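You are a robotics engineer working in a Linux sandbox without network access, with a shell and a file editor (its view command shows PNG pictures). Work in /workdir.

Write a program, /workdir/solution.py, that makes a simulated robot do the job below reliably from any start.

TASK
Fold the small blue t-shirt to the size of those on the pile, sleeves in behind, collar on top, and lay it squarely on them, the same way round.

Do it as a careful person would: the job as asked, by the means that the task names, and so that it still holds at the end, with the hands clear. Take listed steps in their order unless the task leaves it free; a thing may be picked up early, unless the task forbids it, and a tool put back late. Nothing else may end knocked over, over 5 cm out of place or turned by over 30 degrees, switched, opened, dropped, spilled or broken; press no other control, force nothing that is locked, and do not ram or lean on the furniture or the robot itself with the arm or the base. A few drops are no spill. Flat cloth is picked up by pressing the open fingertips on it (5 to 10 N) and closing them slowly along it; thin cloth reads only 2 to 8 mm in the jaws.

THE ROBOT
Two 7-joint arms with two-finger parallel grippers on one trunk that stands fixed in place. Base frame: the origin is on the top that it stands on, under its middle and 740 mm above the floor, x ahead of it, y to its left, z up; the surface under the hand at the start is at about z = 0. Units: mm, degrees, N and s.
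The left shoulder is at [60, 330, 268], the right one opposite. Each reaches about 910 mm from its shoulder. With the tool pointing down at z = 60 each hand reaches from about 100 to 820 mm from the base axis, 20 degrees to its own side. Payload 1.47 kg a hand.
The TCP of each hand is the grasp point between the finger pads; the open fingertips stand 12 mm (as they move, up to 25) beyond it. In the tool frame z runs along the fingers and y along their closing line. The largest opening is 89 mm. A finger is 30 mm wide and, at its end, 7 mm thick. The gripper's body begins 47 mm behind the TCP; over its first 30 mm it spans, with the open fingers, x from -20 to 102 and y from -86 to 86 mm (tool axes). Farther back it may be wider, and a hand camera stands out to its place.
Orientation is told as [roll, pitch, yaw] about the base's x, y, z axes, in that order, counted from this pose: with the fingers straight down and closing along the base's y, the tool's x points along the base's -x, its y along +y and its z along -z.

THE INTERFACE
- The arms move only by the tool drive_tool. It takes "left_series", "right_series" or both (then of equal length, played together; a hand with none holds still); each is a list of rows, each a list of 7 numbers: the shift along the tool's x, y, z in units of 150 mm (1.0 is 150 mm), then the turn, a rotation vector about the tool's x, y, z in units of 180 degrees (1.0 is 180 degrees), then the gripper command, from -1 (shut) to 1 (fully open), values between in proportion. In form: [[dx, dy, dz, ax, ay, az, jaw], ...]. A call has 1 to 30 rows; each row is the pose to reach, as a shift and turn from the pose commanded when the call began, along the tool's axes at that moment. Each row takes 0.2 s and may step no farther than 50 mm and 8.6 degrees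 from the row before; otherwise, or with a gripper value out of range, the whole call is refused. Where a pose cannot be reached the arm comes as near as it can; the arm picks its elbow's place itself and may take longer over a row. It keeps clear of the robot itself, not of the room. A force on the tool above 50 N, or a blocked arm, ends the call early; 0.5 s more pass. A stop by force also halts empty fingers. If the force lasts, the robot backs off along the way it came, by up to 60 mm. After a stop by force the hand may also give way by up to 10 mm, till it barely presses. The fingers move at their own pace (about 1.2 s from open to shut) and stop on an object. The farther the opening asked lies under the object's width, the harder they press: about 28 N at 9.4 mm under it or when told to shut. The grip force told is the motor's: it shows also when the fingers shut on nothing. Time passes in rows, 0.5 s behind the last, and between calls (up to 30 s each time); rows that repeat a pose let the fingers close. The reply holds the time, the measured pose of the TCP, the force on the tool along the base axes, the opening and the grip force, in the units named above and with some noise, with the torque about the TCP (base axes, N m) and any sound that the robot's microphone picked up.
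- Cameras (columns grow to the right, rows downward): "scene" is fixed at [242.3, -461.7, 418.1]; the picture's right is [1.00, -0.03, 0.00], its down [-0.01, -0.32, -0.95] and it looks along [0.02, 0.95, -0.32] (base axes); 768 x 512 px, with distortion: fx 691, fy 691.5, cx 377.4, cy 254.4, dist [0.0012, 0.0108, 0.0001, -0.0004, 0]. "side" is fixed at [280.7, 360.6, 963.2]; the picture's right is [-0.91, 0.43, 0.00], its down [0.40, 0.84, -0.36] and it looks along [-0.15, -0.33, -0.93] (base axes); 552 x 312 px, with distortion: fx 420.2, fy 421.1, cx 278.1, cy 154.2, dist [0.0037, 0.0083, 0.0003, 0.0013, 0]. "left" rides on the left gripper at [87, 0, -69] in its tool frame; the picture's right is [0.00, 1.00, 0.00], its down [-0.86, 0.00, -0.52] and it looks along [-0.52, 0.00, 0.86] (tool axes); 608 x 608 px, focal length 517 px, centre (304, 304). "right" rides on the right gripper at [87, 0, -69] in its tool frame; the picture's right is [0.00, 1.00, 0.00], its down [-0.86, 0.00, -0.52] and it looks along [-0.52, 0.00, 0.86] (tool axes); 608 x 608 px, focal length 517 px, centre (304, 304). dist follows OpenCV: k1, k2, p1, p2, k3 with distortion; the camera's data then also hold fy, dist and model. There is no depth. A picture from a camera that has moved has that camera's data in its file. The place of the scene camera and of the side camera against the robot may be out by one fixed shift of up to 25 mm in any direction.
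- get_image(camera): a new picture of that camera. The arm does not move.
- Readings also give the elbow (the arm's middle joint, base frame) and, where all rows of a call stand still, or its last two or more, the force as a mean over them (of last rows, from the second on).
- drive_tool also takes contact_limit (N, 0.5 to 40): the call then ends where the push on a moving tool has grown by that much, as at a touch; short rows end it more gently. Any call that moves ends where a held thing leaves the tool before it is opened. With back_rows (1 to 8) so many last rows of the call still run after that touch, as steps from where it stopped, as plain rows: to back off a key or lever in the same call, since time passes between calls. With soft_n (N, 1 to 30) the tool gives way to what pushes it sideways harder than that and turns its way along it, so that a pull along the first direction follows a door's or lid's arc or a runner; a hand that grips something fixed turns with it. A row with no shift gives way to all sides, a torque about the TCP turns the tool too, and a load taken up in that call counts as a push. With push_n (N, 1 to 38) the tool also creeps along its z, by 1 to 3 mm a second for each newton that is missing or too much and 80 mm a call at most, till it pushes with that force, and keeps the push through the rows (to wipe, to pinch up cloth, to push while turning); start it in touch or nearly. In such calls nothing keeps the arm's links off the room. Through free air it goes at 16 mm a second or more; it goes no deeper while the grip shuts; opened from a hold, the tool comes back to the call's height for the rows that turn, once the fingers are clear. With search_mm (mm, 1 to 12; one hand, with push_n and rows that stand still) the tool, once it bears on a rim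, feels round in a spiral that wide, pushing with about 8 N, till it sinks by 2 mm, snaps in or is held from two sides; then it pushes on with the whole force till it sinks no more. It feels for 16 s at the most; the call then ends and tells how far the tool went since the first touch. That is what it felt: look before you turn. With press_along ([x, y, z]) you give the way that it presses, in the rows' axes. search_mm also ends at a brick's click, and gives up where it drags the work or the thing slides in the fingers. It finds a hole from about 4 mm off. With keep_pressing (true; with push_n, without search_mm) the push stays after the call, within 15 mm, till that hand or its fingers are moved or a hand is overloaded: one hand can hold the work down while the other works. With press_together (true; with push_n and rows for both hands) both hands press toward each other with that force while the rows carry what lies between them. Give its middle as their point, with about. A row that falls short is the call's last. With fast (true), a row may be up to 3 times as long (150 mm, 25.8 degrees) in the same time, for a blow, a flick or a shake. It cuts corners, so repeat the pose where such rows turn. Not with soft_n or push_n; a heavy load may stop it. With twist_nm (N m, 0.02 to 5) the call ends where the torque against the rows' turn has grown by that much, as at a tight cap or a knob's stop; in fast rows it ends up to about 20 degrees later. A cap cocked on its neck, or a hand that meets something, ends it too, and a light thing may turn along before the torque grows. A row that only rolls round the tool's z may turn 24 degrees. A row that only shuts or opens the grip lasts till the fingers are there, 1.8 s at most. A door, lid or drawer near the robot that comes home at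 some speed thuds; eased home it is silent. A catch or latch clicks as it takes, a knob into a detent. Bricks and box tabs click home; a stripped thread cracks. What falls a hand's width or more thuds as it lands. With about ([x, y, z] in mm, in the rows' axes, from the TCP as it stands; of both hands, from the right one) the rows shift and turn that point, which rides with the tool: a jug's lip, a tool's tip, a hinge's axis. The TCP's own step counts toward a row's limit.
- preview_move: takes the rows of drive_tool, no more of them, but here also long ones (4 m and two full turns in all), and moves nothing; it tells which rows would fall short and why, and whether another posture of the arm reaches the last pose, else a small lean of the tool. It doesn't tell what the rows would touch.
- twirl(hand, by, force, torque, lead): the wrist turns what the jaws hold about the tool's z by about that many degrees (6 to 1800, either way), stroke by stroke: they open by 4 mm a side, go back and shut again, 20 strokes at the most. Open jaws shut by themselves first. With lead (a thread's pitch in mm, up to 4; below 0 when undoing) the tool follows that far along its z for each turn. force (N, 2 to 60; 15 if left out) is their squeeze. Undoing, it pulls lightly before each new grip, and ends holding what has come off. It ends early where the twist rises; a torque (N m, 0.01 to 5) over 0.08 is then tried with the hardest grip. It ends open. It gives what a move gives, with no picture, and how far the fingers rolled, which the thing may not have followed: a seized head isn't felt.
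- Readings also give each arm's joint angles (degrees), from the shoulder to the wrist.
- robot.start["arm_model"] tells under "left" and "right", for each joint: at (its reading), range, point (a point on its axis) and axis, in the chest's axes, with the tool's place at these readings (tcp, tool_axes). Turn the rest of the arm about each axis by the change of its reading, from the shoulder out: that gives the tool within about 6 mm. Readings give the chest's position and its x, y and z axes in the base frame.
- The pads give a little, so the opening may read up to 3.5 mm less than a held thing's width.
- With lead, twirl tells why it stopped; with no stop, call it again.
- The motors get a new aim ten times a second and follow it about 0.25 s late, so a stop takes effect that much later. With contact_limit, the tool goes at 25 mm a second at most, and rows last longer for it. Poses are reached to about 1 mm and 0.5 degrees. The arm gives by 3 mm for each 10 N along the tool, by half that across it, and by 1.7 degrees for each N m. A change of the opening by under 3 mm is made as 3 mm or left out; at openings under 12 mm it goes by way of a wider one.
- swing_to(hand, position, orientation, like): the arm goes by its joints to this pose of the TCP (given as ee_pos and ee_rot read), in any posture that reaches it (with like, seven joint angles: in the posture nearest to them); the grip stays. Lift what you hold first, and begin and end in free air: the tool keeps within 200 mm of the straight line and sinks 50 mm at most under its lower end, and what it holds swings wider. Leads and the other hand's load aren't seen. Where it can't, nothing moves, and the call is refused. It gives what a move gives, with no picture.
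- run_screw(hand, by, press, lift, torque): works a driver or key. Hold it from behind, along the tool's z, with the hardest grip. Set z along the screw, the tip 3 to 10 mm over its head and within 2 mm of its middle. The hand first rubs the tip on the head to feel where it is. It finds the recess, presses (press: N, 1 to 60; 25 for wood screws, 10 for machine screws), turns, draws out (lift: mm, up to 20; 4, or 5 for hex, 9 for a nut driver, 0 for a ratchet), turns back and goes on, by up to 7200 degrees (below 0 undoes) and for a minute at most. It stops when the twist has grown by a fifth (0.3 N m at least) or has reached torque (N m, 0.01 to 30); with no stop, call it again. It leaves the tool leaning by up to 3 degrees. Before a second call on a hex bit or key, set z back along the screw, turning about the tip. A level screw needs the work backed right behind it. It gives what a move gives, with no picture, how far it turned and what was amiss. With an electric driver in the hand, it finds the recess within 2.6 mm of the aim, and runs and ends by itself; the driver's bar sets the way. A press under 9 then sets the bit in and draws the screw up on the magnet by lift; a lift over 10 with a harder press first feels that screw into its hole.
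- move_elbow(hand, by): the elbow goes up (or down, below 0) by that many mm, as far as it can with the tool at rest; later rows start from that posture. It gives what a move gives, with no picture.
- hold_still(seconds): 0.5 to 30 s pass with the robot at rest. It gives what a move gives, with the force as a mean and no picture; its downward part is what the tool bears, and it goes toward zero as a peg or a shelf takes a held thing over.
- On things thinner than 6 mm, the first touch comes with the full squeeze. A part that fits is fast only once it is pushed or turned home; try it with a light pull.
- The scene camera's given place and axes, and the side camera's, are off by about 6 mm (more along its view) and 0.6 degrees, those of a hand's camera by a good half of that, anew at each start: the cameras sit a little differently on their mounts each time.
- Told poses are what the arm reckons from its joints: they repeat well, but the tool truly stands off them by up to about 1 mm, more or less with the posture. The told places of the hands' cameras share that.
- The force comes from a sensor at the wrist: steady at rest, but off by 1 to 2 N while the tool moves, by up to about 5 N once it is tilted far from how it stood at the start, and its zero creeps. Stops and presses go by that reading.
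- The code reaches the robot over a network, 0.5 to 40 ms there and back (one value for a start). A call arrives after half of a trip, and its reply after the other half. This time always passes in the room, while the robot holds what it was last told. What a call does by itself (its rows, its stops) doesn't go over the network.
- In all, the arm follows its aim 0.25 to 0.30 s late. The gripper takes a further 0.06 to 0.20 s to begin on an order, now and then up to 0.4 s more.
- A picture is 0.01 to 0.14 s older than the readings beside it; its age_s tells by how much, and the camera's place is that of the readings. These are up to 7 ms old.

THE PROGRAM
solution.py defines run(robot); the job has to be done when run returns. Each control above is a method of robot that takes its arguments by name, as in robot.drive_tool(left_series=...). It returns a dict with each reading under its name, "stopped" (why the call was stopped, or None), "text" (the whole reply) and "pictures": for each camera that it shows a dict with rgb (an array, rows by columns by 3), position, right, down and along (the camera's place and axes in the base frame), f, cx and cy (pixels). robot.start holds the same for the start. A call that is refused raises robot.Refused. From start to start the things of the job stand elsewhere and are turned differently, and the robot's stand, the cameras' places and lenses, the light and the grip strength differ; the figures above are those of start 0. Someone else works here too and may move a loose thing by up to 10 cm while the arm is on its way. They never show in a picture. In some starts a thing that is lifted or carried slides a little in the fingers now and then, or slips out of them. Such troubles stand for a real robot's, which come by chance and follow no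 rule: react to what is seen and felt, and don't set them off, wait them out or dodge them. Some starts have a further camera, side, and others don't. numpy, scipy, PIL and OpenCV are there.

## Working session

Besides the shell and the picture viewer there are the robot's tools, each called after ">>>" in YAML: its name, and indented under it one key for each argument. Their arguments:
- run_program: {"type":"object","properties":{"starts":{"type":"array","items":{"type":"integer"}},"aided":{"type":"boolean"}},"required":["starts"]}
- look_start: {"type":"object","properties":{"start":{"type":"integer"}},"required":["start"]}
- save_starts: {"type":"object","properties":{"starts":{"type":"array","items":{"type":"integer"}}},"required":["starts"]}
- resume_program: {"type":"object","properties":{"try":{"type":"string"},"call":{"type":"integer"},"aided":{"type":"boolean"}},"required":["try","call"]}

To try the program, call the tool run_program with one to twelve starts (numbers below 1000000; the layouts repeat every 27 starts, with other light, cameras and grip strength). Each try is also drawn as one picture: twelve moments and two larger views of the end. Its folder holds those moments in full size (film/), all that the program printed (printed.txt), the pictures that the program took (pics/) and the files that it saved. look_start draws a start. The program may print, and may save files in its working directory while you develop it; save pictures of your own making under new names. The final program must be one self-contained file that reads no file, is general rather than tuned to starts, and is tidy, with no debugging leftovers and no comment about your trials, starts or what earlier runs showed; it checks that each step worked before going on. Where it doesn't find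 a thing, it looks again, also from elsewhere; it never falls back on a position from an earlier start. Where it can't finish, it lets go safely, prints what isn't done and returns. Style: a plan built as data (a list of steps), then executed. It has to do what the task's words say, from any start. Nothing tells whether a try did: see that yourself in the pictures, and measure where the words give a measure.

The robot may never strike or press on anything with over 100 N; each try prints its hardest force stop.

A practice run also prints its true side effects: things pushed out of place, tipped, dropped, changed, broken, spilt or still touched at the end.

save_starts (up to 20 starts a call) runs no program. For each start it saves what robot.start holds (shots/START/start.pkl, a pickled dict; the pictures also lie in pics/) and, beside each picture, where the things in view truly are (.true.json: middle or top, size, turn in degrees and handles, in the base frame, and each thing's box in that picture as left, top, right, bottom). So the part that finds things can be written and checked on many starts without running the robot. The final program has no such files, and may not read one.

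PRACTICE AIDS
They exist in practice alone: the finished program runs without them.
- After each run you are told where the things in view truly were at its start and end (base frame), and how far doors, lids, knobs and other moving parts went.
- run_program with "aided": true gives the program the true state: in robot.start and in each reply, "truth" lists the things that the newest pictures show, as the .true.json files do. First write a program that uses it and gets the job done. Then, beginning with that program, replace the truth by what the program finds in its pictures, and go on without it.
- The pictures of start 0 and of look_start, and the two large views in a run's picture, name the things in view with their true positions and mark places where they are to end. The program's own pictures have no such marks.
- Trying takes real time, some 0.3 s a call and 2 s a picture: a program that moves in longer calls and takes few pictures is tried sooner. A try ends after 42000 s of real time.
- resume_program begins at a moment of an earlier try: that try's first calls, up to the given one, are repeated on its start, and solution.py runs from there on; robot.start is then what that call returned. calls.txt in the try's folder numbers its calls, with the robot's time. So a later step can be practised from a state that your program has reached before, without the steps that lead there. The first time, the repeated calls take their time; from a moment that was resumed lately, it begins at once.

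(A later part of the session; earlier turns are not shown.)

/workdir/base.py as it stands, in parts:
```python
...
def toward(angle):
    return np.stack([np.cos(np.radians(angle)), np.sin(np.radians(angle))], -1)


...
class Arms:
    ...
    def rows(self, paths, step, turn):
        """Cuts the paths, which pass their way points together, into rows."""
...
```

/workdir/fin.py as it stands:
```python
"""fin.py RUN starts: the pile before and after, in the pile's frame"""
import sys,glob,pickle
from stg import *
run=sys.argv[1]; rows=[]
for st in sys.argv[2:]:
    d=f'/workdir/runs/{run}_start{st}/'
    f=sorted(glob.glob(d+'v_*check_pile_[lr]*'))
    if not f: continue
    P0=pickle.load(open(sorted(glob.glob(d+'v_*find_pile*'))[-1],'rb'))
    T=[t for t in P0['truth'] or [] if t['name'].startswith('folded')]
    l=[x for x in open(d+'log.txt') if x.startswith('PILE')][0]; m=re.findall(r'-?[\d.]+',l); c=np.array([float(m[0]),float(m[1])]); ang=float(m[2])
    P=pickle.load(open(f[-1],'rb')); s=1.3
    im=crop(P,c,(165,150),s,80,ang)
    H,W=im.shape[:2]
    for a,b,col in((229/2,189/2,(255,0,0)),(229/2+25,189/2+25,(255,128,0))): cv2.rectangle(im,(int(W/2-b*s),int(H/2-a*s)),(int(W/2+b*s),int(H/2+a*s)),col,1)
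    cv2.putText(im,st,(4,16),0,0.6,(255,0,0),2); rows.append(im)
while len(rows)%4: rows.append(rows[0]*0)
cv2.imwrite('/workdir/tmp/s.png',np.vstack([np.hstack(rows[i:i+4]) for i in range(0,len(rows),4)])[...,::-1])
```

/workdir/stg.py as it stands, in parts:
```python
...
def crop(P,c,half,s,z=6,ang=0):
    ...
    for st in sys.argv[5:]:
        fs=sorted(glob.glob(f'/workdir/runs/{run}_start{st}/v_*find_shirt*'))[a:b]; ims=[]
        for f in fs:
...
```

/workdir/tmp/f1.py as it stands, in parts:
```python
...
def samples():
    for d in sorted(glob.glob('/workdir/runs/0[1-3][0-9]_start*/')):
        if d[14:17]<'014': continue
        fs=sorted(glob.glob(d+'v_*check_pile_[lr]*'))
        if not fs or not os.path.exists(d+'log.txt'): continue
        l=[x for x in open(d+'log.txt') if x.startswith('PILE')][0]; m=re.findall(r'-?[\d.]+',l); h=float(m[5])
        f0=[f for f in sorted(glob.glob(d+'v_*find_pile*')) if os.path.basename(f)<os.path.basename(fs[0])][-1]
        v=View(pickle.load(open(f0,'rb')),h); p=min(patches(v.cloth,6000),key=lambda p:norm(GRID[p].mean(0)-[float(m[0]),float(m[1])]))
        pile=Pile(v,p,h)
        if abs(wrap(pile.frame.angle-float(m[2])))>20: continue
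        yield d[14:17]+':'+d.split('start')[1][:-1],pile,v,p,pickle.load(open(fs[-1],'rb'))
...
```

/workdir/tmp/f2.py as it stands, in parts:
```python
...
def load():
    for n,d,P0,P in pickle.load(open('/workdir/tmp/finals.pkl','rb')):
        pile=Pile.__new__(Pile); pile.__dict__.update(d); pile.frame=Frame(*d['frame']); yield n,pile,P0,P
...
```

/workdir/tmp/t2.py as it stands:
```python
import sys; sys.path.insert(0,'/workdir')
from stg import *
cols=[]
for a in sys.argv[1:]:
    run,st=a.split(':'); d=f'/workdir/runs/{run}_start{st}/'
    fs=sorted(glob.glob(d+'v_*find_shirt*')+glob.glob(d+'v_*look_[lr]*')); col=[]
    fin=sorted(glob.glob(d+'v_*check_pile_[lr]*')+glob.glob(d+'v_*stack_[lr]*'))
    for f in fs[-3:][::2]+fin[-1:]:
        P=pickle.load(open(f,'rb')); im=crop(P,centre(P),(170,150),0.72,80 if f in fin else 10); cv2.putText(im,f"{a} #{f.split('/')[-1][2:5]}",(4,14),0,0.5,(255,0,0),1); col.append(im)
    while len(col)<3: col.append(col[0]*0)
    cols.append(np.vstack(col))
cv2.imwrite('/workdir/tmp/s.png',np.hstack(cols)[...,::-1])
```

```bash
cd /workdir && grep -n -B22 -A12 '74 N' runs/020_start121/log.txt | cut -c1-260
```

```text
148-#61 [2849s t=157.9] park n=11 l:[308 330 478.8] [0 0 180] F[-0.2, -0.3, -0.2] o88.7 g0.0 r:[311 -329 482.8] [0 -0 180] F[0.1, -0.1, 0.0] o88.7 g0.1
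149-      T [168 2 15] [144 54 7] [409 221 13] [392 162 32] [485 282 2] 0.58 37.0 q [-14 -35 7 105 4 110 -7] [0 -34 0 104 -0 110 0]
150-#62 [2854s t=159.8] travel n=3 l:[272 152 574.9] [-0 31 180] F[-0.5, -0.7, -0.2] o88.7 g0.0 r:[312 -329 482.5] [0 0 -180] F[-0.4, -0.2, -0.3] o88.7 g0.1
151-      T [168 2 15] [144 54 7] [409 221 13] [392 162 32] [485 282 2] 0.58 37.0 q [-14 -53 24 100 16 97 12] [0 -34 0 104 -0 110 0]
152-#63 pic find_shirt left
153-FRAME [489.2 290.9] 37.8 L [101.  99.  99.  97.  97.  91.  85.  81.] R [101. 105. 101. 103. 103. 103.  99.  97.] top [27. 17.  5.  9. 11.  7. -1. 15. 31.] bottom [439. 437. 437. 435. 435. 435. 435. 435. 421.]
154-SIDE -1 crease 87 cuff [101. 130.] corner [ 97. 437.]
155-STEP fold the hem up
156-FRAME [489.2 290.8] 37.8 L [101.  99.  99.  97.  97.  91.  85.  81.] R [101. 105. 101. 103. 103. 103.  99.  97.] top [27. 17.  5.  9. 11.  7. -1. 15. 31.] bottom [439. 437. 437. 435. 435. 435. 435. 435. 421.]
157-PREVIEW left hand would fall short: row 3, 4 (row 3: the arm would meet the other arm; short by 11.0 mm and 2.0 degrees; another posture of the arm reaches the last pose)
158-FIT 5 0.0 {'right': [[115, 75, 24, 128, 0, 0, 0], [457, 349, 57, 128, 27, 15, 30]], 'left': [[199, -37, 28, -52, -11, 15, 0], [551, 247, 51, -52, -5, 9, 30]]}
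159-#64 [2878s t=167.7] travel n=15 l:[202 -41 136.1] [-0 -19 128] F[-0.3, -0.3, 0.3] o41.5 g0.1 r:[115 74 134.5] [-0 -0 -52] F[0.1, 0.2, -0.5] o41.9 g0.1
160-      T [168 2 15] [144 54 7] [409 221 13] [392 162 32] [485 282 2] 0.58 37.0 q [172 -42 -94 121 -34 78 44] [41 -5 41 138 4 47 -49]
161-#65 [2907s t=169.6] gather n=3 l:[202 -40 41.6] [0 -19 128] F[-0.4, 0.0, 0.4] o41.5 g0.0 r:[115 74 41.7] [-0 -0 -52] F[-0.3, -0.1, -0.2] o41.9 g0.2
162-      T [168 1 15] [144 54 7] [409 221 13] [392 162 32] [485 282 2] 0.58 37.0 q [175 -63 -100 123 -54 78 55] [43 12 38 141 -14 31 -36]
163-#66 [2992s t=172.2] gather n=5 l:[199 -37 30.1] [-0 -18 128] F[1.8, 1.7, 10.0] o3.7 g27.7 r:[115 75 28.8] [-0 -0 -52] F[-0.4, -1.5, 8.1] o3.1 g27.6
164-      T [163 -14 10] [129 51 5] [400 210 13] [382 152 32] [479 270 2] 0.56 37.0 q [176 -63 -101 124 -56 76 56] [44 14 36 141 -18 28 -33]
165-#67 [3154s t=176.8] put_down n=16 l:[522 226 49.0] [-1 -10 128] F[-0.4, 0.0, 0.0] o3.1 g27.2 r:[427 327 55.1] [31 -4 -53] F[-0.8, -0.8, -0.3] o2.8 g27.5
166-      T [496 255 28] [450 306 39] [417 218 13] [427 185 27] [485 277 2] 0.27 48.0 q [129 -70 -96 114 -73 87 8] [51 56 19 73 -56 37 -28]
167-#68 [3208s t=178.9] release n=5 l:[550 248 159.1] [-1 -10 128] F[0.0, 0.2, 0.0] o30.4 g0.1 r:[455 349 163.5] [30 -4 -53] F[-0.8, -0.4, -0.5] o30.1 g0.0
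168-      T [519 275 2] [476 338 12] [416 217 13] [426 184 27] [485 277 2] 0.31 43.0 q [128 -64 -86 104 -65 97 1] [51 55 24 57 -47 51 -43]
169-#69 [3211s t=180.0] park n=8 l:[513 260 217.2] [-3 -7 136] F[-2.1, -8.1, 9.5] o52.1 g0.2 r:[423 242 224.5] [26 7 -72] F[-3.4, 5.9, -0.6] o52.7 g0.1
170:    STOP stopped in row 3 (left hand): the force on the tool passed its limit at 74 N (the readings are from after the stop); the commanded pose is now the mea
171-      T [519 275 2] [476 338 12] [416 217 13] [426 184 27] [485 277 2] 0.31 43.0 q [118 -60 -76 111 -60 98 9] [38 28 28 92 -38 44 -23]
172-SWING refused it found no way there; nothing moved
173-#70 [3216s t=182.2] straighten n=0 l:[515 280 208.1] [-4 -9 138] F[-0.2, 0.2, -0.4] o45.0 g0.2 r:[310 -330 480.4] [0 0 180] F[-0.1, 0.1, -0.1] o52.1 g0.0
174-      T [519 275 2] [476 338 12] [416 217 13] [426 184 27] [485 277 2] 0.31 43.0 q [117 -60 -78 111 -60 99 9] [0 -34 -0 105 0 110 0]
175-#71 [3221s t=184.4] park n=4 l:[315 335 478.9] [-2 -1 -178] F[-0.7, 0.1, -0.4] o88.7 g0.1 r:[309 -331 479.3] [0 0 180] F[-0.4, 0.1, -0.3] o88.7 g0.2
176-      T [519 275 2] [476 338 12] [416 217 13] [426 184 27] [485 277 2] 0.31 43.0 q [83 -52 -31 101 -30 125 47] [0 -35 -0 105 -0 109 0]
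177-#72 [3227s t=186.8] straighten n=0 l:[310 330 480.1] [-0 -0 180] F[-0.5, -0.1, -0.3] o88.7 g0.1 r:[310 -331 479.4] [0 0 180] F[-0.3, 0.0, -0.4] o88.7 g0.1
178-      T [519 275 2] [476 338 12] [416 217 13] [426 184 27] [485 277 2] 0.31 43.0 q [0 -34 0 105 -0 110 -0] [0 -35 -0 105 -0 109 0]
179-#73 [3230s t=187.8] travel n=2 l:[362 222 576.1] [0 31 -180] F[-0.1, -0.1, -0.5] o88.7 g0.0 r:[310 -331 479.4] [0 0 180] F[-0.4, 0.1, -0.3] o88.7 g0.1
180-      T [519 275 2] [476 338 12] [416 217 13] [426 184 27] [485 277 2] 0.31 43.0 q [-0 -39 13 101 2 87 13] [0 -35 -0 105 -0 110 0]
181-#74 pic find_shirt left
182-#75 [3235s t=189.1] travel n=3 l:[376 243 376.7] [0 31 -180] F[-0.7, 0.0, -0.8] o88.7 g0.1 r:[310 -331 479.3] [0 0 180] F[-0.5, 0.0, -0.4] o88.7 g0.1
```

```bash
cd /workdir && cat runs/020_start121/printed.txt | cut -c1-400; sed -n 1,5p runs/020_start121/calls.txt | cut -c1-200; grep -n 'stopped\|74' runs/020_start121/calls.txt | cut -c1-200 | head; sed -i 's/v_\*check_pile_\[lr\]\*/v_*settle_[lr]*/' fin.py tmp/t2.py tmp/f1.py; rm -f tmp/s.png; python3 fin.py 020 110 112 113 117 118 119 121 128 133
```

```text
1 2.6 s drive_tool
2 2.6 s get_image
3 2.7 s get_image
4 4.1 s drive_tool
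5 4.1 s get_image
34:34 74.5 s drive_tool
74:74 136.3 s preview_move
174:174 290.2 s preview_move
```

View /workdir/tmp/s.png

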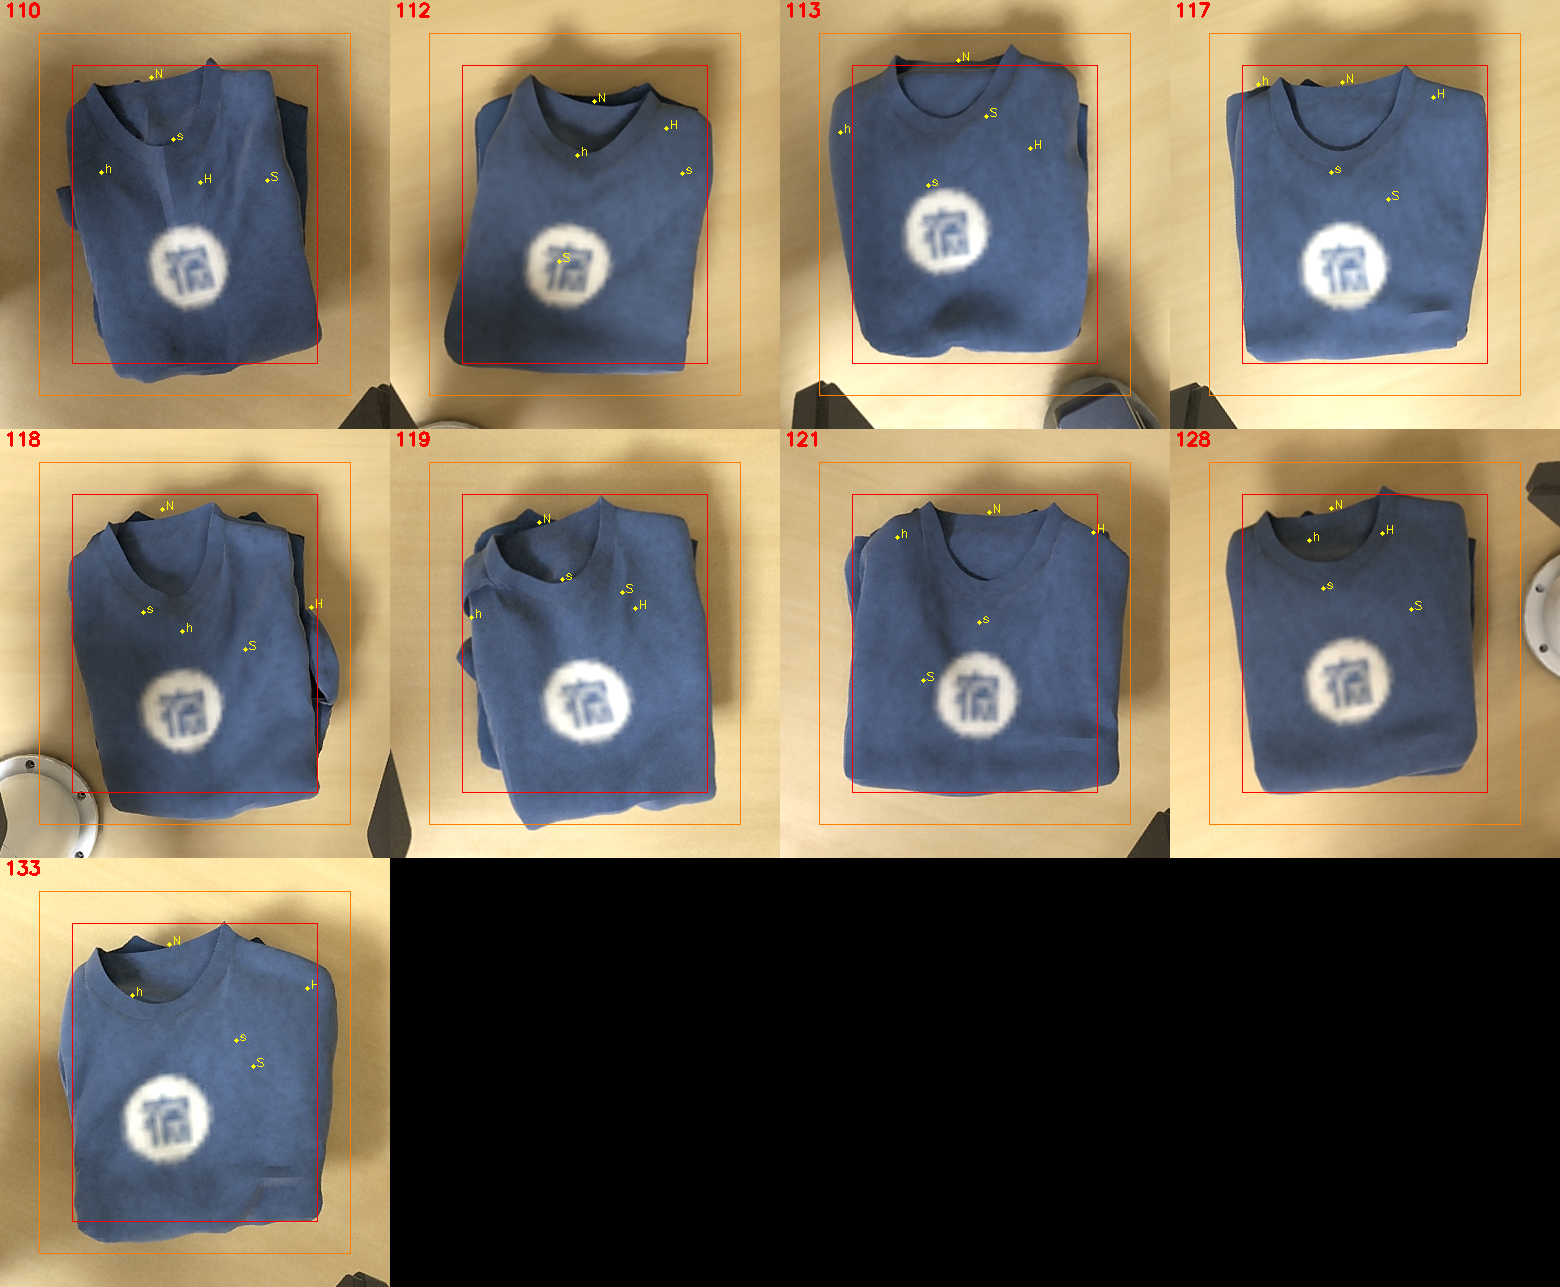

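```bash
cd /workdir && for s in 110 112 113 117 118 119 121 128 133; do echo "== $s"; grep -E '^(FRAME|SIDE|CUFFS|PACKET|OFF)' runs/020_start$s/log.txt | cut -c1-175 | uniq | awk '/^FRAME/{f=$0; next} {print substr(f,1,130) " | " substr($0,1,70); f=""}' | sed -e 's/ top.* |/ |/' | sed -n 2,14p | uniq; done
```

```text
== 110
FRAME [ 627.7 -142.2] -14.8 L [179. 189. 169. 157. 155. 155. 157. 153.] R [155. 237. 221. 159. 157. 155. 157. 151.] | CUFFS {1: array([193.,  86.]), -1: array([231., 122.])}
FRAME [ 627.7 -142.2] -14.8 L [179. 189. 169. 157. 155. 155. 157. 153.] R [155. 237. 221. 159. 157. 155. 157. 151.] | SIDE 1 crease 87 cuff [193.  86.] corner [157. 425.]
FRAME [ 629.7 -112.2] -10.2 L [77. 79. 81. 85. 85. 83. 85. 85.] R [135. 227. 229. 159. 155. 155. 157. 153.] | SIDE 1 crease 87 cuff [ 79. 130.] corner [ 85. 437.]
FRAME [ 629.7 -112.2] -10.2 L [77. 79. 81. 85. 85. 83. 85. 85.] R [135. 227. 229. 159. 155. 155. 157. 153.] | SIDE -1 crease 87 cuff [233. 138.] corner [153. 437.]
FRAME [ 622.8 -125. ] -13.3 L [79. 79. 81. 85. 81. 73. 69. 65.] R [81. 87. 87. 89. 91. 93. 93. 95.] | SIDE -1 crease 87 cuff [ 87. 130.] corner [ 95. 431.]
FRAME [ 644.1 -133. ] -10.4 L [  87.   87.   87.   91. -299. -299. -299. -299.] R [  85.   85.   87.   85. -299. -299. -299. -299. | PACKET 172.0 221.0 0.96 4.9
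FRAME [ 493.5 -109. ] -158.7 L [  83.   85.   85.   89. -299. -299. -299. -299.] R [  83.   85.   85.   85. -299. -299. -299. -299 | PACKET 170.0 217.0 0.95 2.2
 | OFF 8 -55
 | OFF 6 4
== 112
FRAME [650.8 -41.6] -4.8 L [171. 169. 165. 161. 151. 145. 137. 129.] R [125. 183. 195. 151. 151. 149. 145. 111.] | CUFFS {1: array([167., 130.]), -1: array([187., 122.])}
FRAME [648.  -42.1] -4.4 L [ 165.  173.  159.  157.  151.  145.  139. -299.] R [ 141.  187.  201.  153.  151.  147.  143. -299.] t | CUFFS {1: array([165., 130.]), -1: array([191., 112.])}
FRAME [605.3 -97. ] -11.7 L [171. 167. 157. 157. 159. 161. 161. 151.] R [157. 185. 181. 155. 161. 161. 159. 157.] | CUFFS {1: array([163., 130.]), -1: array([183.,  96.])}
FRAME [ 603.  -100.4] -13.0 L [ 169.  179.  169.  161.  161.  159.  159. -299.] R [ 165.  185.  187.  159.  161.  161.  159. -299. | CUFFS {1: array([179.,  94.]), -1: array([185.,  84.])}
FRAME [ 603.  -100.4] -13.0 L [ 169.  179.  169.  161.  161.  159.  159. -299.] R [ 165.  185.  187.  159.  161.  161.  159. -299. | SIDE 1 crease 88 cuff [179.  94.] corner [158. 417.]
FRAME [599.4 -89. ] -10.2 L [ 99. 101. 105. 107. 105. 105.  99.  93.] R [151. 181. 179. 151. 155. 155. 155. 153.] | SIDE 1 crease 88 cuff [103. 130.] corner [ 94. 435.]
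FRAME [599.4 -89. ] -10.2 L [ 99. 101. 105. 107. 105. 105.  99.  93.] R [151. 181. 179. 151. 155. 155. 155. 153.] | SIDE -1 crease 88 cuff [181.  92.] corner [155. 427.]
FRAME [593.6 -93.4] -12.8 L [83. 87. 89. 91. 89. 85. 75. 69.] R [79. 83. 89. 93. 89. 89. 87. 93.] | SIDE -1 crease 88 cuff [ 87. 130.] corner [ 91. 431.]
FRAME [609.1 -99.1] -12.8 L [  87.   89.   93.   97. -299. -299. -299. -299.] R [  91.   91.   91.   93. -299. -299. -299. -299.]  | PACKET 182.0 219.0 0.95 6.0
FRAME [403.  -30.7] 160.9 L [  87.   89.   91.   89. -299. -299. -299. -299.] R [  89.   91.   87.   93. -299. -299. -299. -299.]  | PACKET 178.0 213.0 0.96 4.6
 | OFF -1 -21
== 113
FRAME [666.7 255.5] -17.9 L [135. 219. 205. 153. 155. 155. 157. 155.] R [151. 233. 219. 165. 161. 159. 151. 155.] | CUFFS {1: array([215., 114.]), -1: array([231., 118.])}
FRAME [666.7 255.5] -17.9 L [135. 219. 205. 153. 155. 155. 157. 155.] R [151. 233. 219. 165. 161. 159. 151. 155.] | SIDE 1 crease 90 cuff [215. 114.] corner [157. 433.]
FRAME [667.3 265.3] -18.0 L [119. 169. 207. 153.  87.  77.  73.  69.] R [147. 235. 227. 165. 161. 157. 153. 151.] | SIDE 1 crease 90 cuff [199. 158.] corner [ 70. 443.]
FRAME [663.1 264.9] -18.1 L [77. 81. 83. 91. 85. 81. 75. 71.] R [153. 237. 223. 165. 161. 155. 151. 151.] | SIDE 1 crease 90 cuff [ 81. 130.] corner [ 72. 439.]
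FRAME [663.1 264.9] -18.1 L [77. 81. 83. 91. 85. 81. 75. 71.] R [153. 237. 223. 165. 161. 155. 151. 151.] | SIDE -1 crease 90 cuff [235. 124.] corner [152. 437.]
FRAME [665.8 283.1] -18.6 L [69. 71. 71. 75. 65. 55. 43. 35.] R [ 93.  95.  99. 103. 107. 111. 111. 111.] | SIDE -1 crease 90 cuff [ 99. 130.] corner [111. 437.]
FRAME [659.8 283.2] -17.4 L [71. 73. 73. 77. 69. 63. 53. 47.] R [ 91.  93.  97. 101. 103. 103.  97.  93.] | SIDE -1 crease 90 cuff [ 97. 130.] corner [ 93. 441.]
FRAME [705.9 265.3] -12.1 L [  85.   89.   91.   91. -299. -299. -299. -299.] R [  81.   83.   91.   93. -299. -299. -299. -299.]  | PACKET 176.0 219.0 0.94 5.0
FRAME [475.1 242.1] 147.6 L [  85.   87.   87.   87. -299. -299. -299. -299.] R [  85.   87.   89.   93. -299. -299. -299. -299.]  | PACKET 176.0 229.0 0.92 4.0
 | OFF 24 -15
== 117
FRAME [531.8 285.3] 36.3 L [133. 221. 207. 157. 155. 153. 153. 155.] R [103. 165. 217. 169. 157. 133. 157. 161.] | CUFFS {1: array([221., 110.]), -1: array([215., 154.])}
FRAME [531.8 285.3] 36.3 L [133. 221. 207. 157. 155. 153. 153. 155.] R [103. 165. 217. 169. 157. 133. 157. 161.] | SIDE 1 crease 87 cuff [221. 110.] corner [155. 433.]
FRAME [528.1 288. ] 35.3 L [87. 87. 87. 87. 85. 81. 79. 73.] R [111. 185. 221. 165. 157. 145. 157. 161.] | SIDE 1 crease 87 cuff [ 85. 130.] corner [ 75. 441.]
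FRAME [528.1 288. ] 35.3 L [87. 87. 87. 87. 85. 81. 79. 73.] R [111. 185. 221. 165. 157. 145. 157. 161.] | SIDE -1 crease 87 cuff [221. 148.] corner [160. 441.]
FRAME [523.8 289.8] 35.4 L [89. 95. 91. 85. 81. 75. 71. 65.] R [89. 93. 89. 91. 91. 93. 93. 91.] | SIDE -1 crease 87 cuff [ 91. 130.] corner [ 92. 441.]
FRAME [540.7 300.1] 33.5 L [  71.   93.   97.   85. -299. -299. -299. -299.] R [  79.   91.   95.   97. -299. -299. -299. -299.] t | PACKET 188.0 225.0 0.91 3.6
FRAME [451.7 221.8] 154.1 L [  89.   95.   93.   77. -299. -299. -299. -299.] R [  87.   97.   93.   91. -299. -299. -299. -299.]  | PACKET 188.0 219.0 0.92 2.5
 | OFF 17 6
== 118
FRAME [589.7 -87.5] -7.9 L [151. 215. 203. 157. 155. 153. 153. 137.] R [107. 181. 207. 161. 159. 155. 149. 149.] | CUFFS {1: array([213., 112.]), -1: array([205., 148.])}
FRAME [589.7 -87.5] -7.9 L [151. 215. 203. 157. 155. 153. 153. 137.] R [107. 181. 207. 161. 159. 155. 149. 149.] | SIDE 1 crease 87 cuff [213. 112.] corner [154. 423.]
FRAME [582. -75.] -6.7 L [91. 91. 89. 87. 87. 87. 81. 73.] R [123. 181. 211. 159. 157. 157. 151. 153.] | SIDE 1 crease 87 cuff [ 89. 130.] corner [ 75. 435.]
FRAME [582. -75.] -6.7 L [91. 91. 89. 87. 87. 87. 81. 73.] R [123. 181. 211. 159. 157. 157. 151. 153.] | SIDE -1 crease 87 cuff [217. 144.] corner [155. 431.]
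FRAME [576.9 -77.8] -7.5 L [87. 87. 85. 81. 77. 75. 71. 57.] R [85. 85. 83. 83. 83. 83. 81. 83.] | SIDE -1 crease 87 cuff [ 85. 130.] corner [ 81. 429.]
FRAME [583.  -91.4] -11.9 L [  91.   87.   85.   85. -299. -299. -299. -299.] R [  85.   87.   87.   85. -299. -299. -299. -299.]  | PACKET 174.0 211.0 0.93 2.9
FRAME [417.7 -58.7] -177.8 L [  91.   87.   85.   83. -299. -299. -299. -299.] R [  83.   85.   85.   81. -299. -299. -299. -299.] | PACKET 172.0 217.0 0.92 3.4
 | OFF 17 -95
 | OFF 9 16
== 119
FRAME [650.7 169.9] -42.1 L [203. 193. 155. 155. 155. 155. 155. -49.] R [103. 231. 223. 165. 159. 155. 155. 105.] | CUFFS {1: array([203.,  82.]), -1: array([229., 128.])}
FRAME [650.7 169.9] -42.1 L [203. 193. 155. 155. 155. 155. 155. -49.] R [103. 231. 223. 165. 159. 155. 155. 105.] | SIDE 1 crease 87 cuff [203.  82.] corner [155. 409.]
FRAME [653.7 182.6] -40.8 L [125. 189. 151. 105.  87.  81.  79.  75.] R [117. 221. 229. 167. 161. 155. 153. 151.] | SIDE 1 crease 87 cuff [175. 126.] corner [ 77. 427.]
FRAME [651.  182.7] -41.0 L [81. 85. 79. 85. 89. 85. 83. 79.] R [119. 225. 227. 165. 159. 155. 153. 151.] | SIDE 1 crease 87 cuff [ 83. 130.] corner [ 83. 423.]
FRAME [651.  182.7] -41.0 L [81. 85. 79. 85. 89. 85. 83. 79.] R [119. 225. 227. 165. 159. 155. 153. 151.] | SIDE -1 crease 87 cuff [229. 134.] corner [154. 425.]
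FRAME [644.7 178.1] -44.6 L [71. 77. 73. 71. 69. 63. 55. 51.] R [ 85.  87.  85.  85.  87.  93.  99. 103.] | SIDE -1 crease 87 cuff [ 85. 130.] corner [101. 427.]
FRAME [633.1 152.7] -55.9 L [  87.   85.   83.   81. -299. -299. -299. -299.] R [  81.   83.   85.   85. -299. -299. -299. -299.]  | PACKET 166.0 211.0 0.95 5.2
FRAME [372.8 219.9] 154.8 L [  81.   85.   79.   75. -299. -299. -299. -299.] R [  79.   83.   83.   87. -299. -299. -299. -299.]  | PACKET 166.0 223.0 0.93 3.2
 | OFF 17 -28
 | OFF -1 13
== 121
FRAME [500.7 295.2] 37.5 L [109. 183. 185. 153. 153. 153. 155. 143.] R [119. 163. 189. 155. 155. 153. 153. 151.] | CUFFS {1: array([189., 130.]), -1: array([181., 172.])}
FRAME [500.7 295.2] 37.5 L [109. 183. 185. 153. 153. 153. 155. 143.] R [119. 163. 189. 155. 155. 153. 153. 151.] | SIDE 1 crease 87 cuff [189. 130.] corner [153. 427.]
FRAME [487.4 299. ] 40.1 L [101. 101. 101. 101. 101.  99.  93.  89.] R [117. 165. 193. 155. 157. 155. 155. 155.] | SIDE 1 crease 87 cuff [101. 130.] corner [ 91. 435.]
FRAME [487.4 299. ] 40.1 L [101. 101. 101. 101. 101.  99.  93.  89.] R [117. 165. 193. 155. 157. 155. 155. 155.] | SIDE -1 crease 87 cuff [183. 170.] corner [156. 435.]
FRAME [489.2 290.9] 37.8 L [101.  99.  99.  97.  97.  91.  85.  81.] R [101. 105. 101. 103. 103. 103.  99.  97.] | SIDE -1 crease 87 cuff [101. 130.] corner [ 97. 437.]
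FRAME [505.1 302.1] 39.4 L [  89.   97.  101.  103. -299. -299. -299. -299.] R [  91.   97.  101.  105. -299. -299. -299. -299.] t | PACKET 202.0 219.0 0.94 2.9
FRAME [309.5 173. ] 192.0 L [  93.   99.  103.  101. -299. -299. -299. -299.] R [  89.   99.  101.  101. -299. -299. -299. -299.]  | PACKET 202.0 219.0 0.93 3.5
 | OFF -1 6
== 128
FRAME [647.4   9.3] -16.1 L [173. 245. 215. 161. 159. 155. 153. 133.] R [169. 229. 215. 163. 161. 157. 147. 157.] | SIDE 1 crease 89 cuff [233. 120.] corner [156. 421.]
FRAME [644.9  11.4] -17.4 L [93. 87. 87. 87. 87. 85. 81. 79.] R [149. 227. 217. 157. 159. 155. 149. 159.] | SIDE 1 crease 89 cuff [ 87. 130.] corner [ 81. 437.]
FRAME [644.9  11.4] -17.4 L [93. 87. 87. 87. 87. 85. 81. 79.] R [149. 227. 217. 157. 159. 155. 149. 159.] | SIDE -1 crease 89 cuff [229. 130.] corner [154. 429.]
FRAME [644.  30.] -14.7 L [93. 85. 85. 85. 81. 77. 71. 67.] R [89. 87. 85. 85. 85. 83. 83. 85.] | SIDE -1 crease 89 cuff [ 87. 130.] corner [ 85. 433.]
FRAME [663.4  47.3] -4.8 L [  85.   89.   87.   87. -299. -299. -299. -299.] R [  93.   89.   87.   83. -299. -299. -299. -299.] t | PACKET 178.0 211.0 0.93 3.8
FRAME [452.9  68.7] -216.7 L [  91.   87.   89.   77. -299. -299. -299. -299.] R [  89.   89.   87.   81. -299. -299. -299. -299.] | PACKET 180.0 209.0 0.92 2.5
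 | OFF 13 -10
== 133
FRAME [657.8 -83.7] -2.9 L [151. 237. 209. 155. 155. 159. 161. 157.] R [147. 237. 219. 165. 165. 161. 159. 159.] | SIDE 1 crease 89 cuff [227. 120.] corner [161. 437.]
FRAME [654.8 -82.1] -3.5 L [105. 107. 105. 105. 101.  97.  93.  89.] R [145. 217. 221. 161. 159. 157. 153. 153.] | SIDE 1 crease 89 cuff [103. 130.] corner [ 92. 441.]
FRAME [654.8 -82.1] -3.5 L [105. 107. 105. 105. 101.  97.  93.  89.] R [145. 217. 221. 161. 159. 157. 153. 153.] | SIDE -1 crease 89 cuff [227. 132.] corner [155. 439.]
FRAME [651.9 -77.8] -1.1 L [113. 117. 111. 109. 101.  99.  93.  93.] R [85. 81. 81. 79. 75. 71. 71. 67.] | SIDE -1 crease 89 cuff [ 79. 130.] corner [ 67. 447.]
FRAME [650.5 -59.5] 1.4 L [  87.  103.  101.   93. -299. -299. -299. -299.] R [ 103.  101.   97.   95. -299. -299. -299. -299.] to | PACKET 198.0 223.0 0.91 3.3
FRAME [405.6 -84.7] -147.4 L [  93.  107.   99.   93. -299. -299. -299. -299.] R [ 101.   99.   97.   93. -299. -299. -299. -299.] | PACKET 198.0 225.0 0.91 5.8
 | OFF 21 4
```

```bash
cd /workdir && rm -f tmp/s.png; python3 stg.py 020 2 9 0.55 117 118 119 128 133
```

```text
(no output)
```

View /workdir/tmp/s.png

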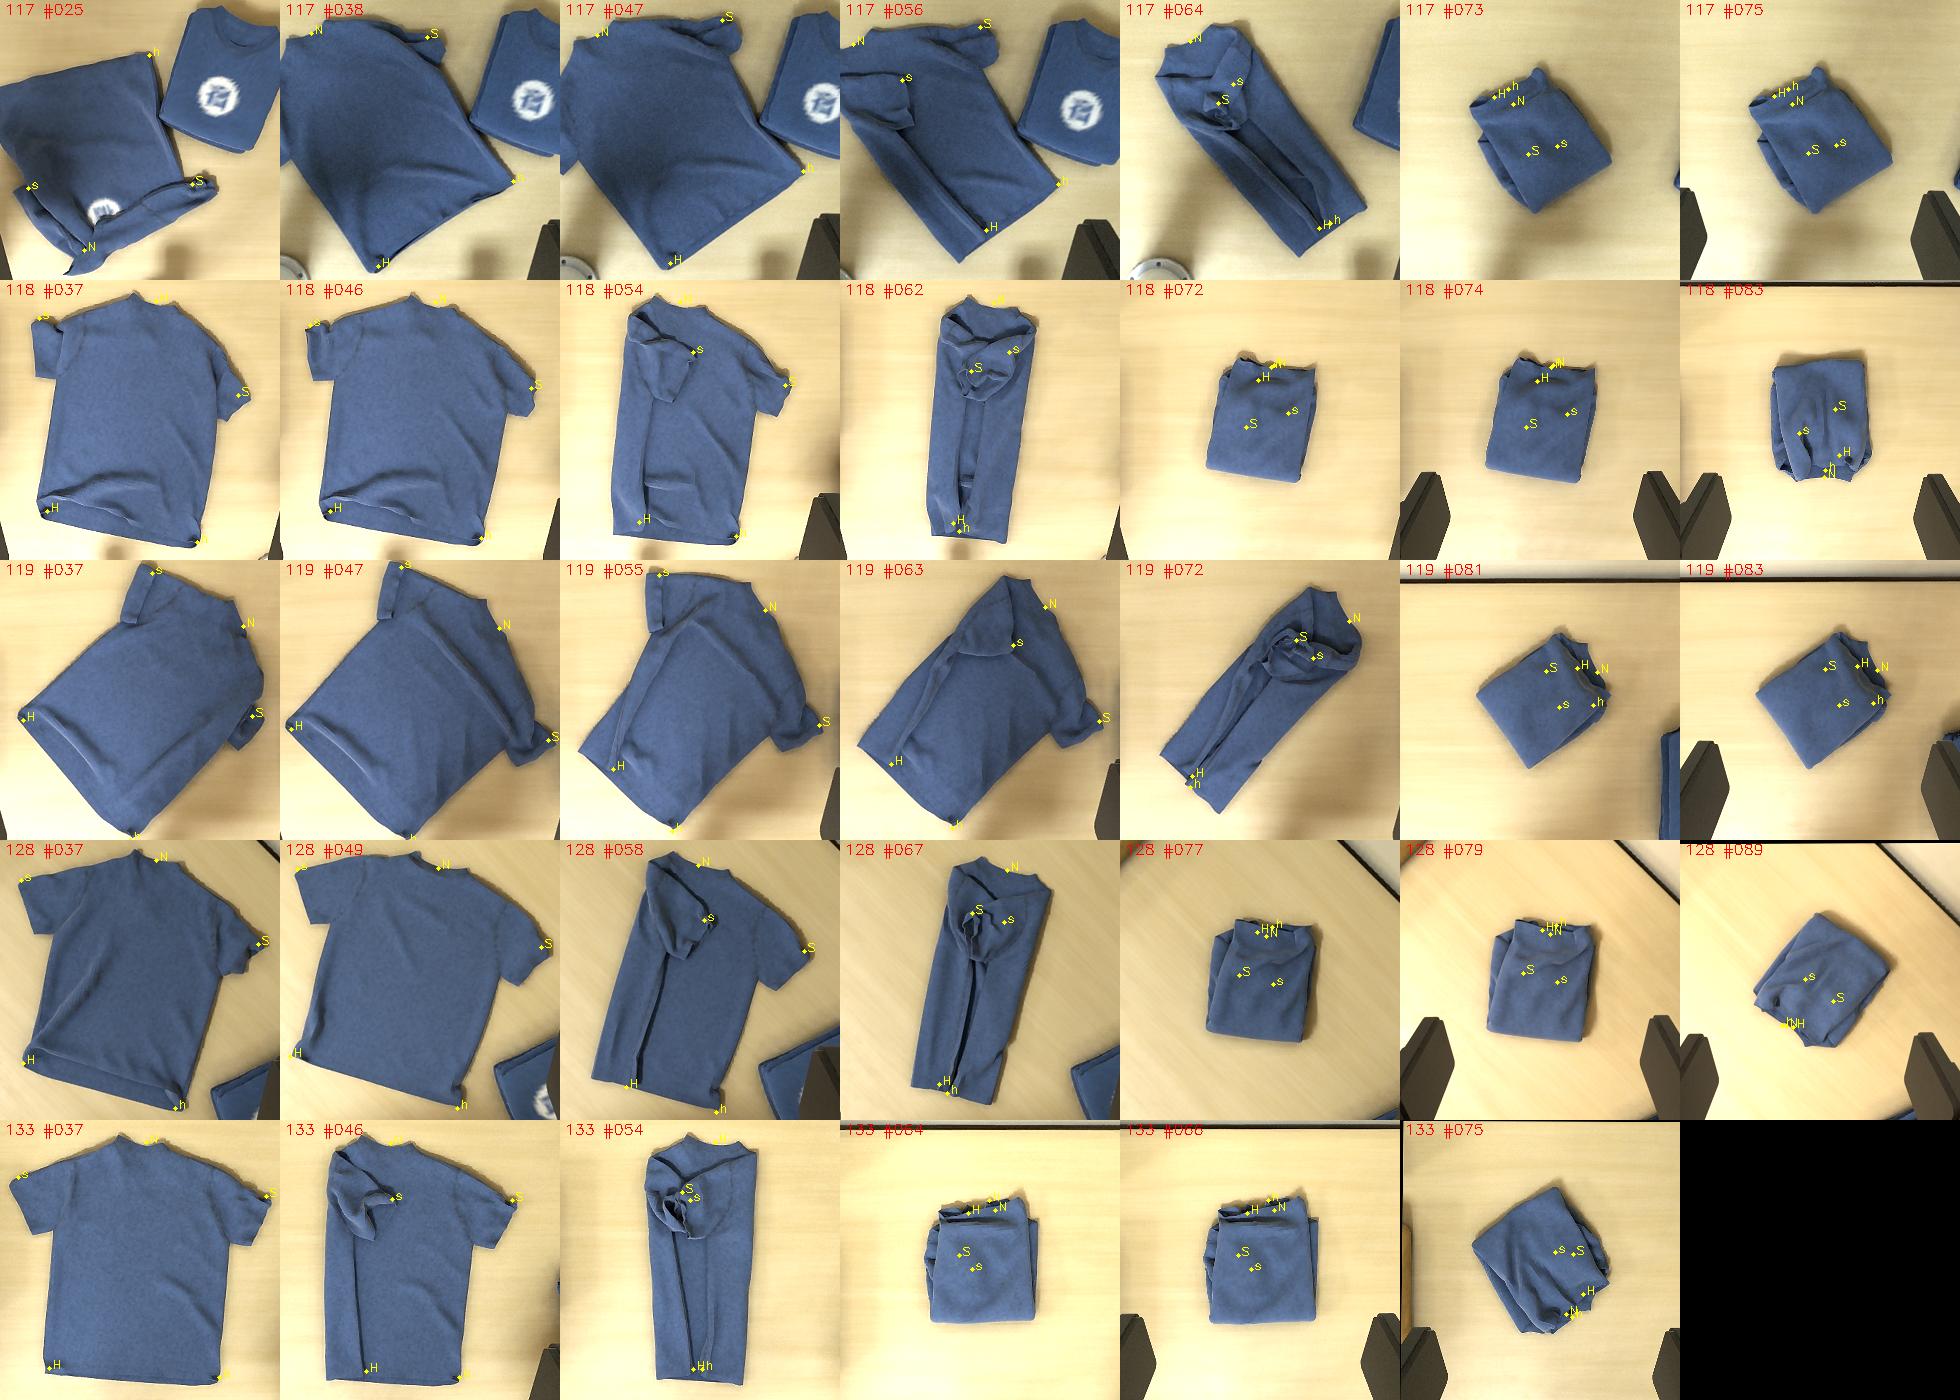

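```bash
cd /workdir && cat > fin.py <<'EOF'
"""fin.py RUN starts: every picture of the shirt on the pile, in the pile's frame"""
import sys,glob,pickle
from stg import *
run=sys.argv[1]; rows=[]
for st in sys.argv[2:]:
    d=f'/workdir/runs/{run}_start{st}/'
    f=sorted(glob.glob(d+'v_*settle_[lr]*')+glob.glob(d+'v_*check_pile_[lr]*'))
    if not f: continue
    l=[x for x in open(d+'log.txt') if x.startswith('PILE')][0]; m=re.findall(r'-?[\d.]+',l); c=np.array([float(m[0]),float(m[1])]); ang=float(m[2])
    for ff in f:
        P=pickle.load(open(ff,'rb')); s=1.0
        im=crop(P,c+toward(ang)*25,(190,150),s,80,ang)
        H,W=im.shape[:2]; H+=50*s
        for a,b,col in((229/2,189/2,(255,0,0)),(229/2+25,189/2+25,(255,128,0))): cv2.rectangle(im,(int(W/2-b*s),int(H/2-a*s)),(int(W/2+b*s),int(H/2+a*s)),col,1)
        cv2.putText(im,st+' '+ff.split('/')[-1][2:5],(4,16),0,0.6,(255,0,0),2); rows.append(im)
while len(rows)%6: rows.append(rows[0]*0)
cv2.imwrite('/workdir/tmp/s.png',np.vstack([np.hstack(rows[i:i+6]) for i in range(0,len(rows),6)])[...,::-1])
EOF
rm -f tmp/s.png; python3 fin.py 020 110 112 118 119; grep -h -A12 '^WAY' runs/020_start119/log.txt | cut -c1-220 | grep -v '^      T' | head -30
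```

```text
WAY 0 (0, 0) 5
FIT 5 0.0 {'left': [[594, 186, 27, 65, -6, -12, 0], [293, 8, 116, 90, 0, 0, 30]], 'right': [[548, 79, 27, -115, -5, -11, 0], [289, -108, 119, -90, 10, 0, 30]]}
#96 [4074s t=227.8] travel n=6 l:[595 190 135.3] [-0 -14 -115] F[0.4, -0.3, 0.8] o42.1 g0.1 r:[546 84 136.7] [0 12 65] F[0.3, -0.3, 0.0] o42.5 g0.1
#97 [4134s t=230.4] gather n=3 l:[595 192 45.9] [-0 -14 -115] F[0.5, -0.2, 1.1] o50.3 g0.0 r:[546 84 47.5] [0 12 65] F[0.3, -0.1, -0.1] o49.9 g0.0
#98 [4269s t=233.4] gather n=5 l:[595 188 36.7] [-0 -13 -115] F[-0.7, 0.9, 7.7] o5.5 g22.0 r:[546 83 34.9] [0 12 65] F[-0.2, 0.5, 7.4] o4.7 g21.6
#99 [4363s t=236.0] stack n=10 l:[517 217 338.1] [0 -0 -115] F[-0.1, -0.5, -0.1] o5.5 g22.2 r:[464 112 339.0] [-9 -4 65] F[0.4, 0.1, -0.7] o4.7 g21.8
#100 pic stack scene
#101 [4421s t=238.0] stack n=7 l:[552 9 339.5] [0 -0 -90] F[0.3, -0.4, 0.1] o5.5 g22.2 r:[547 -106 339.3] [-10 0 90] F[0.2, 0.3, -0.7] o4.3 g22.3
```

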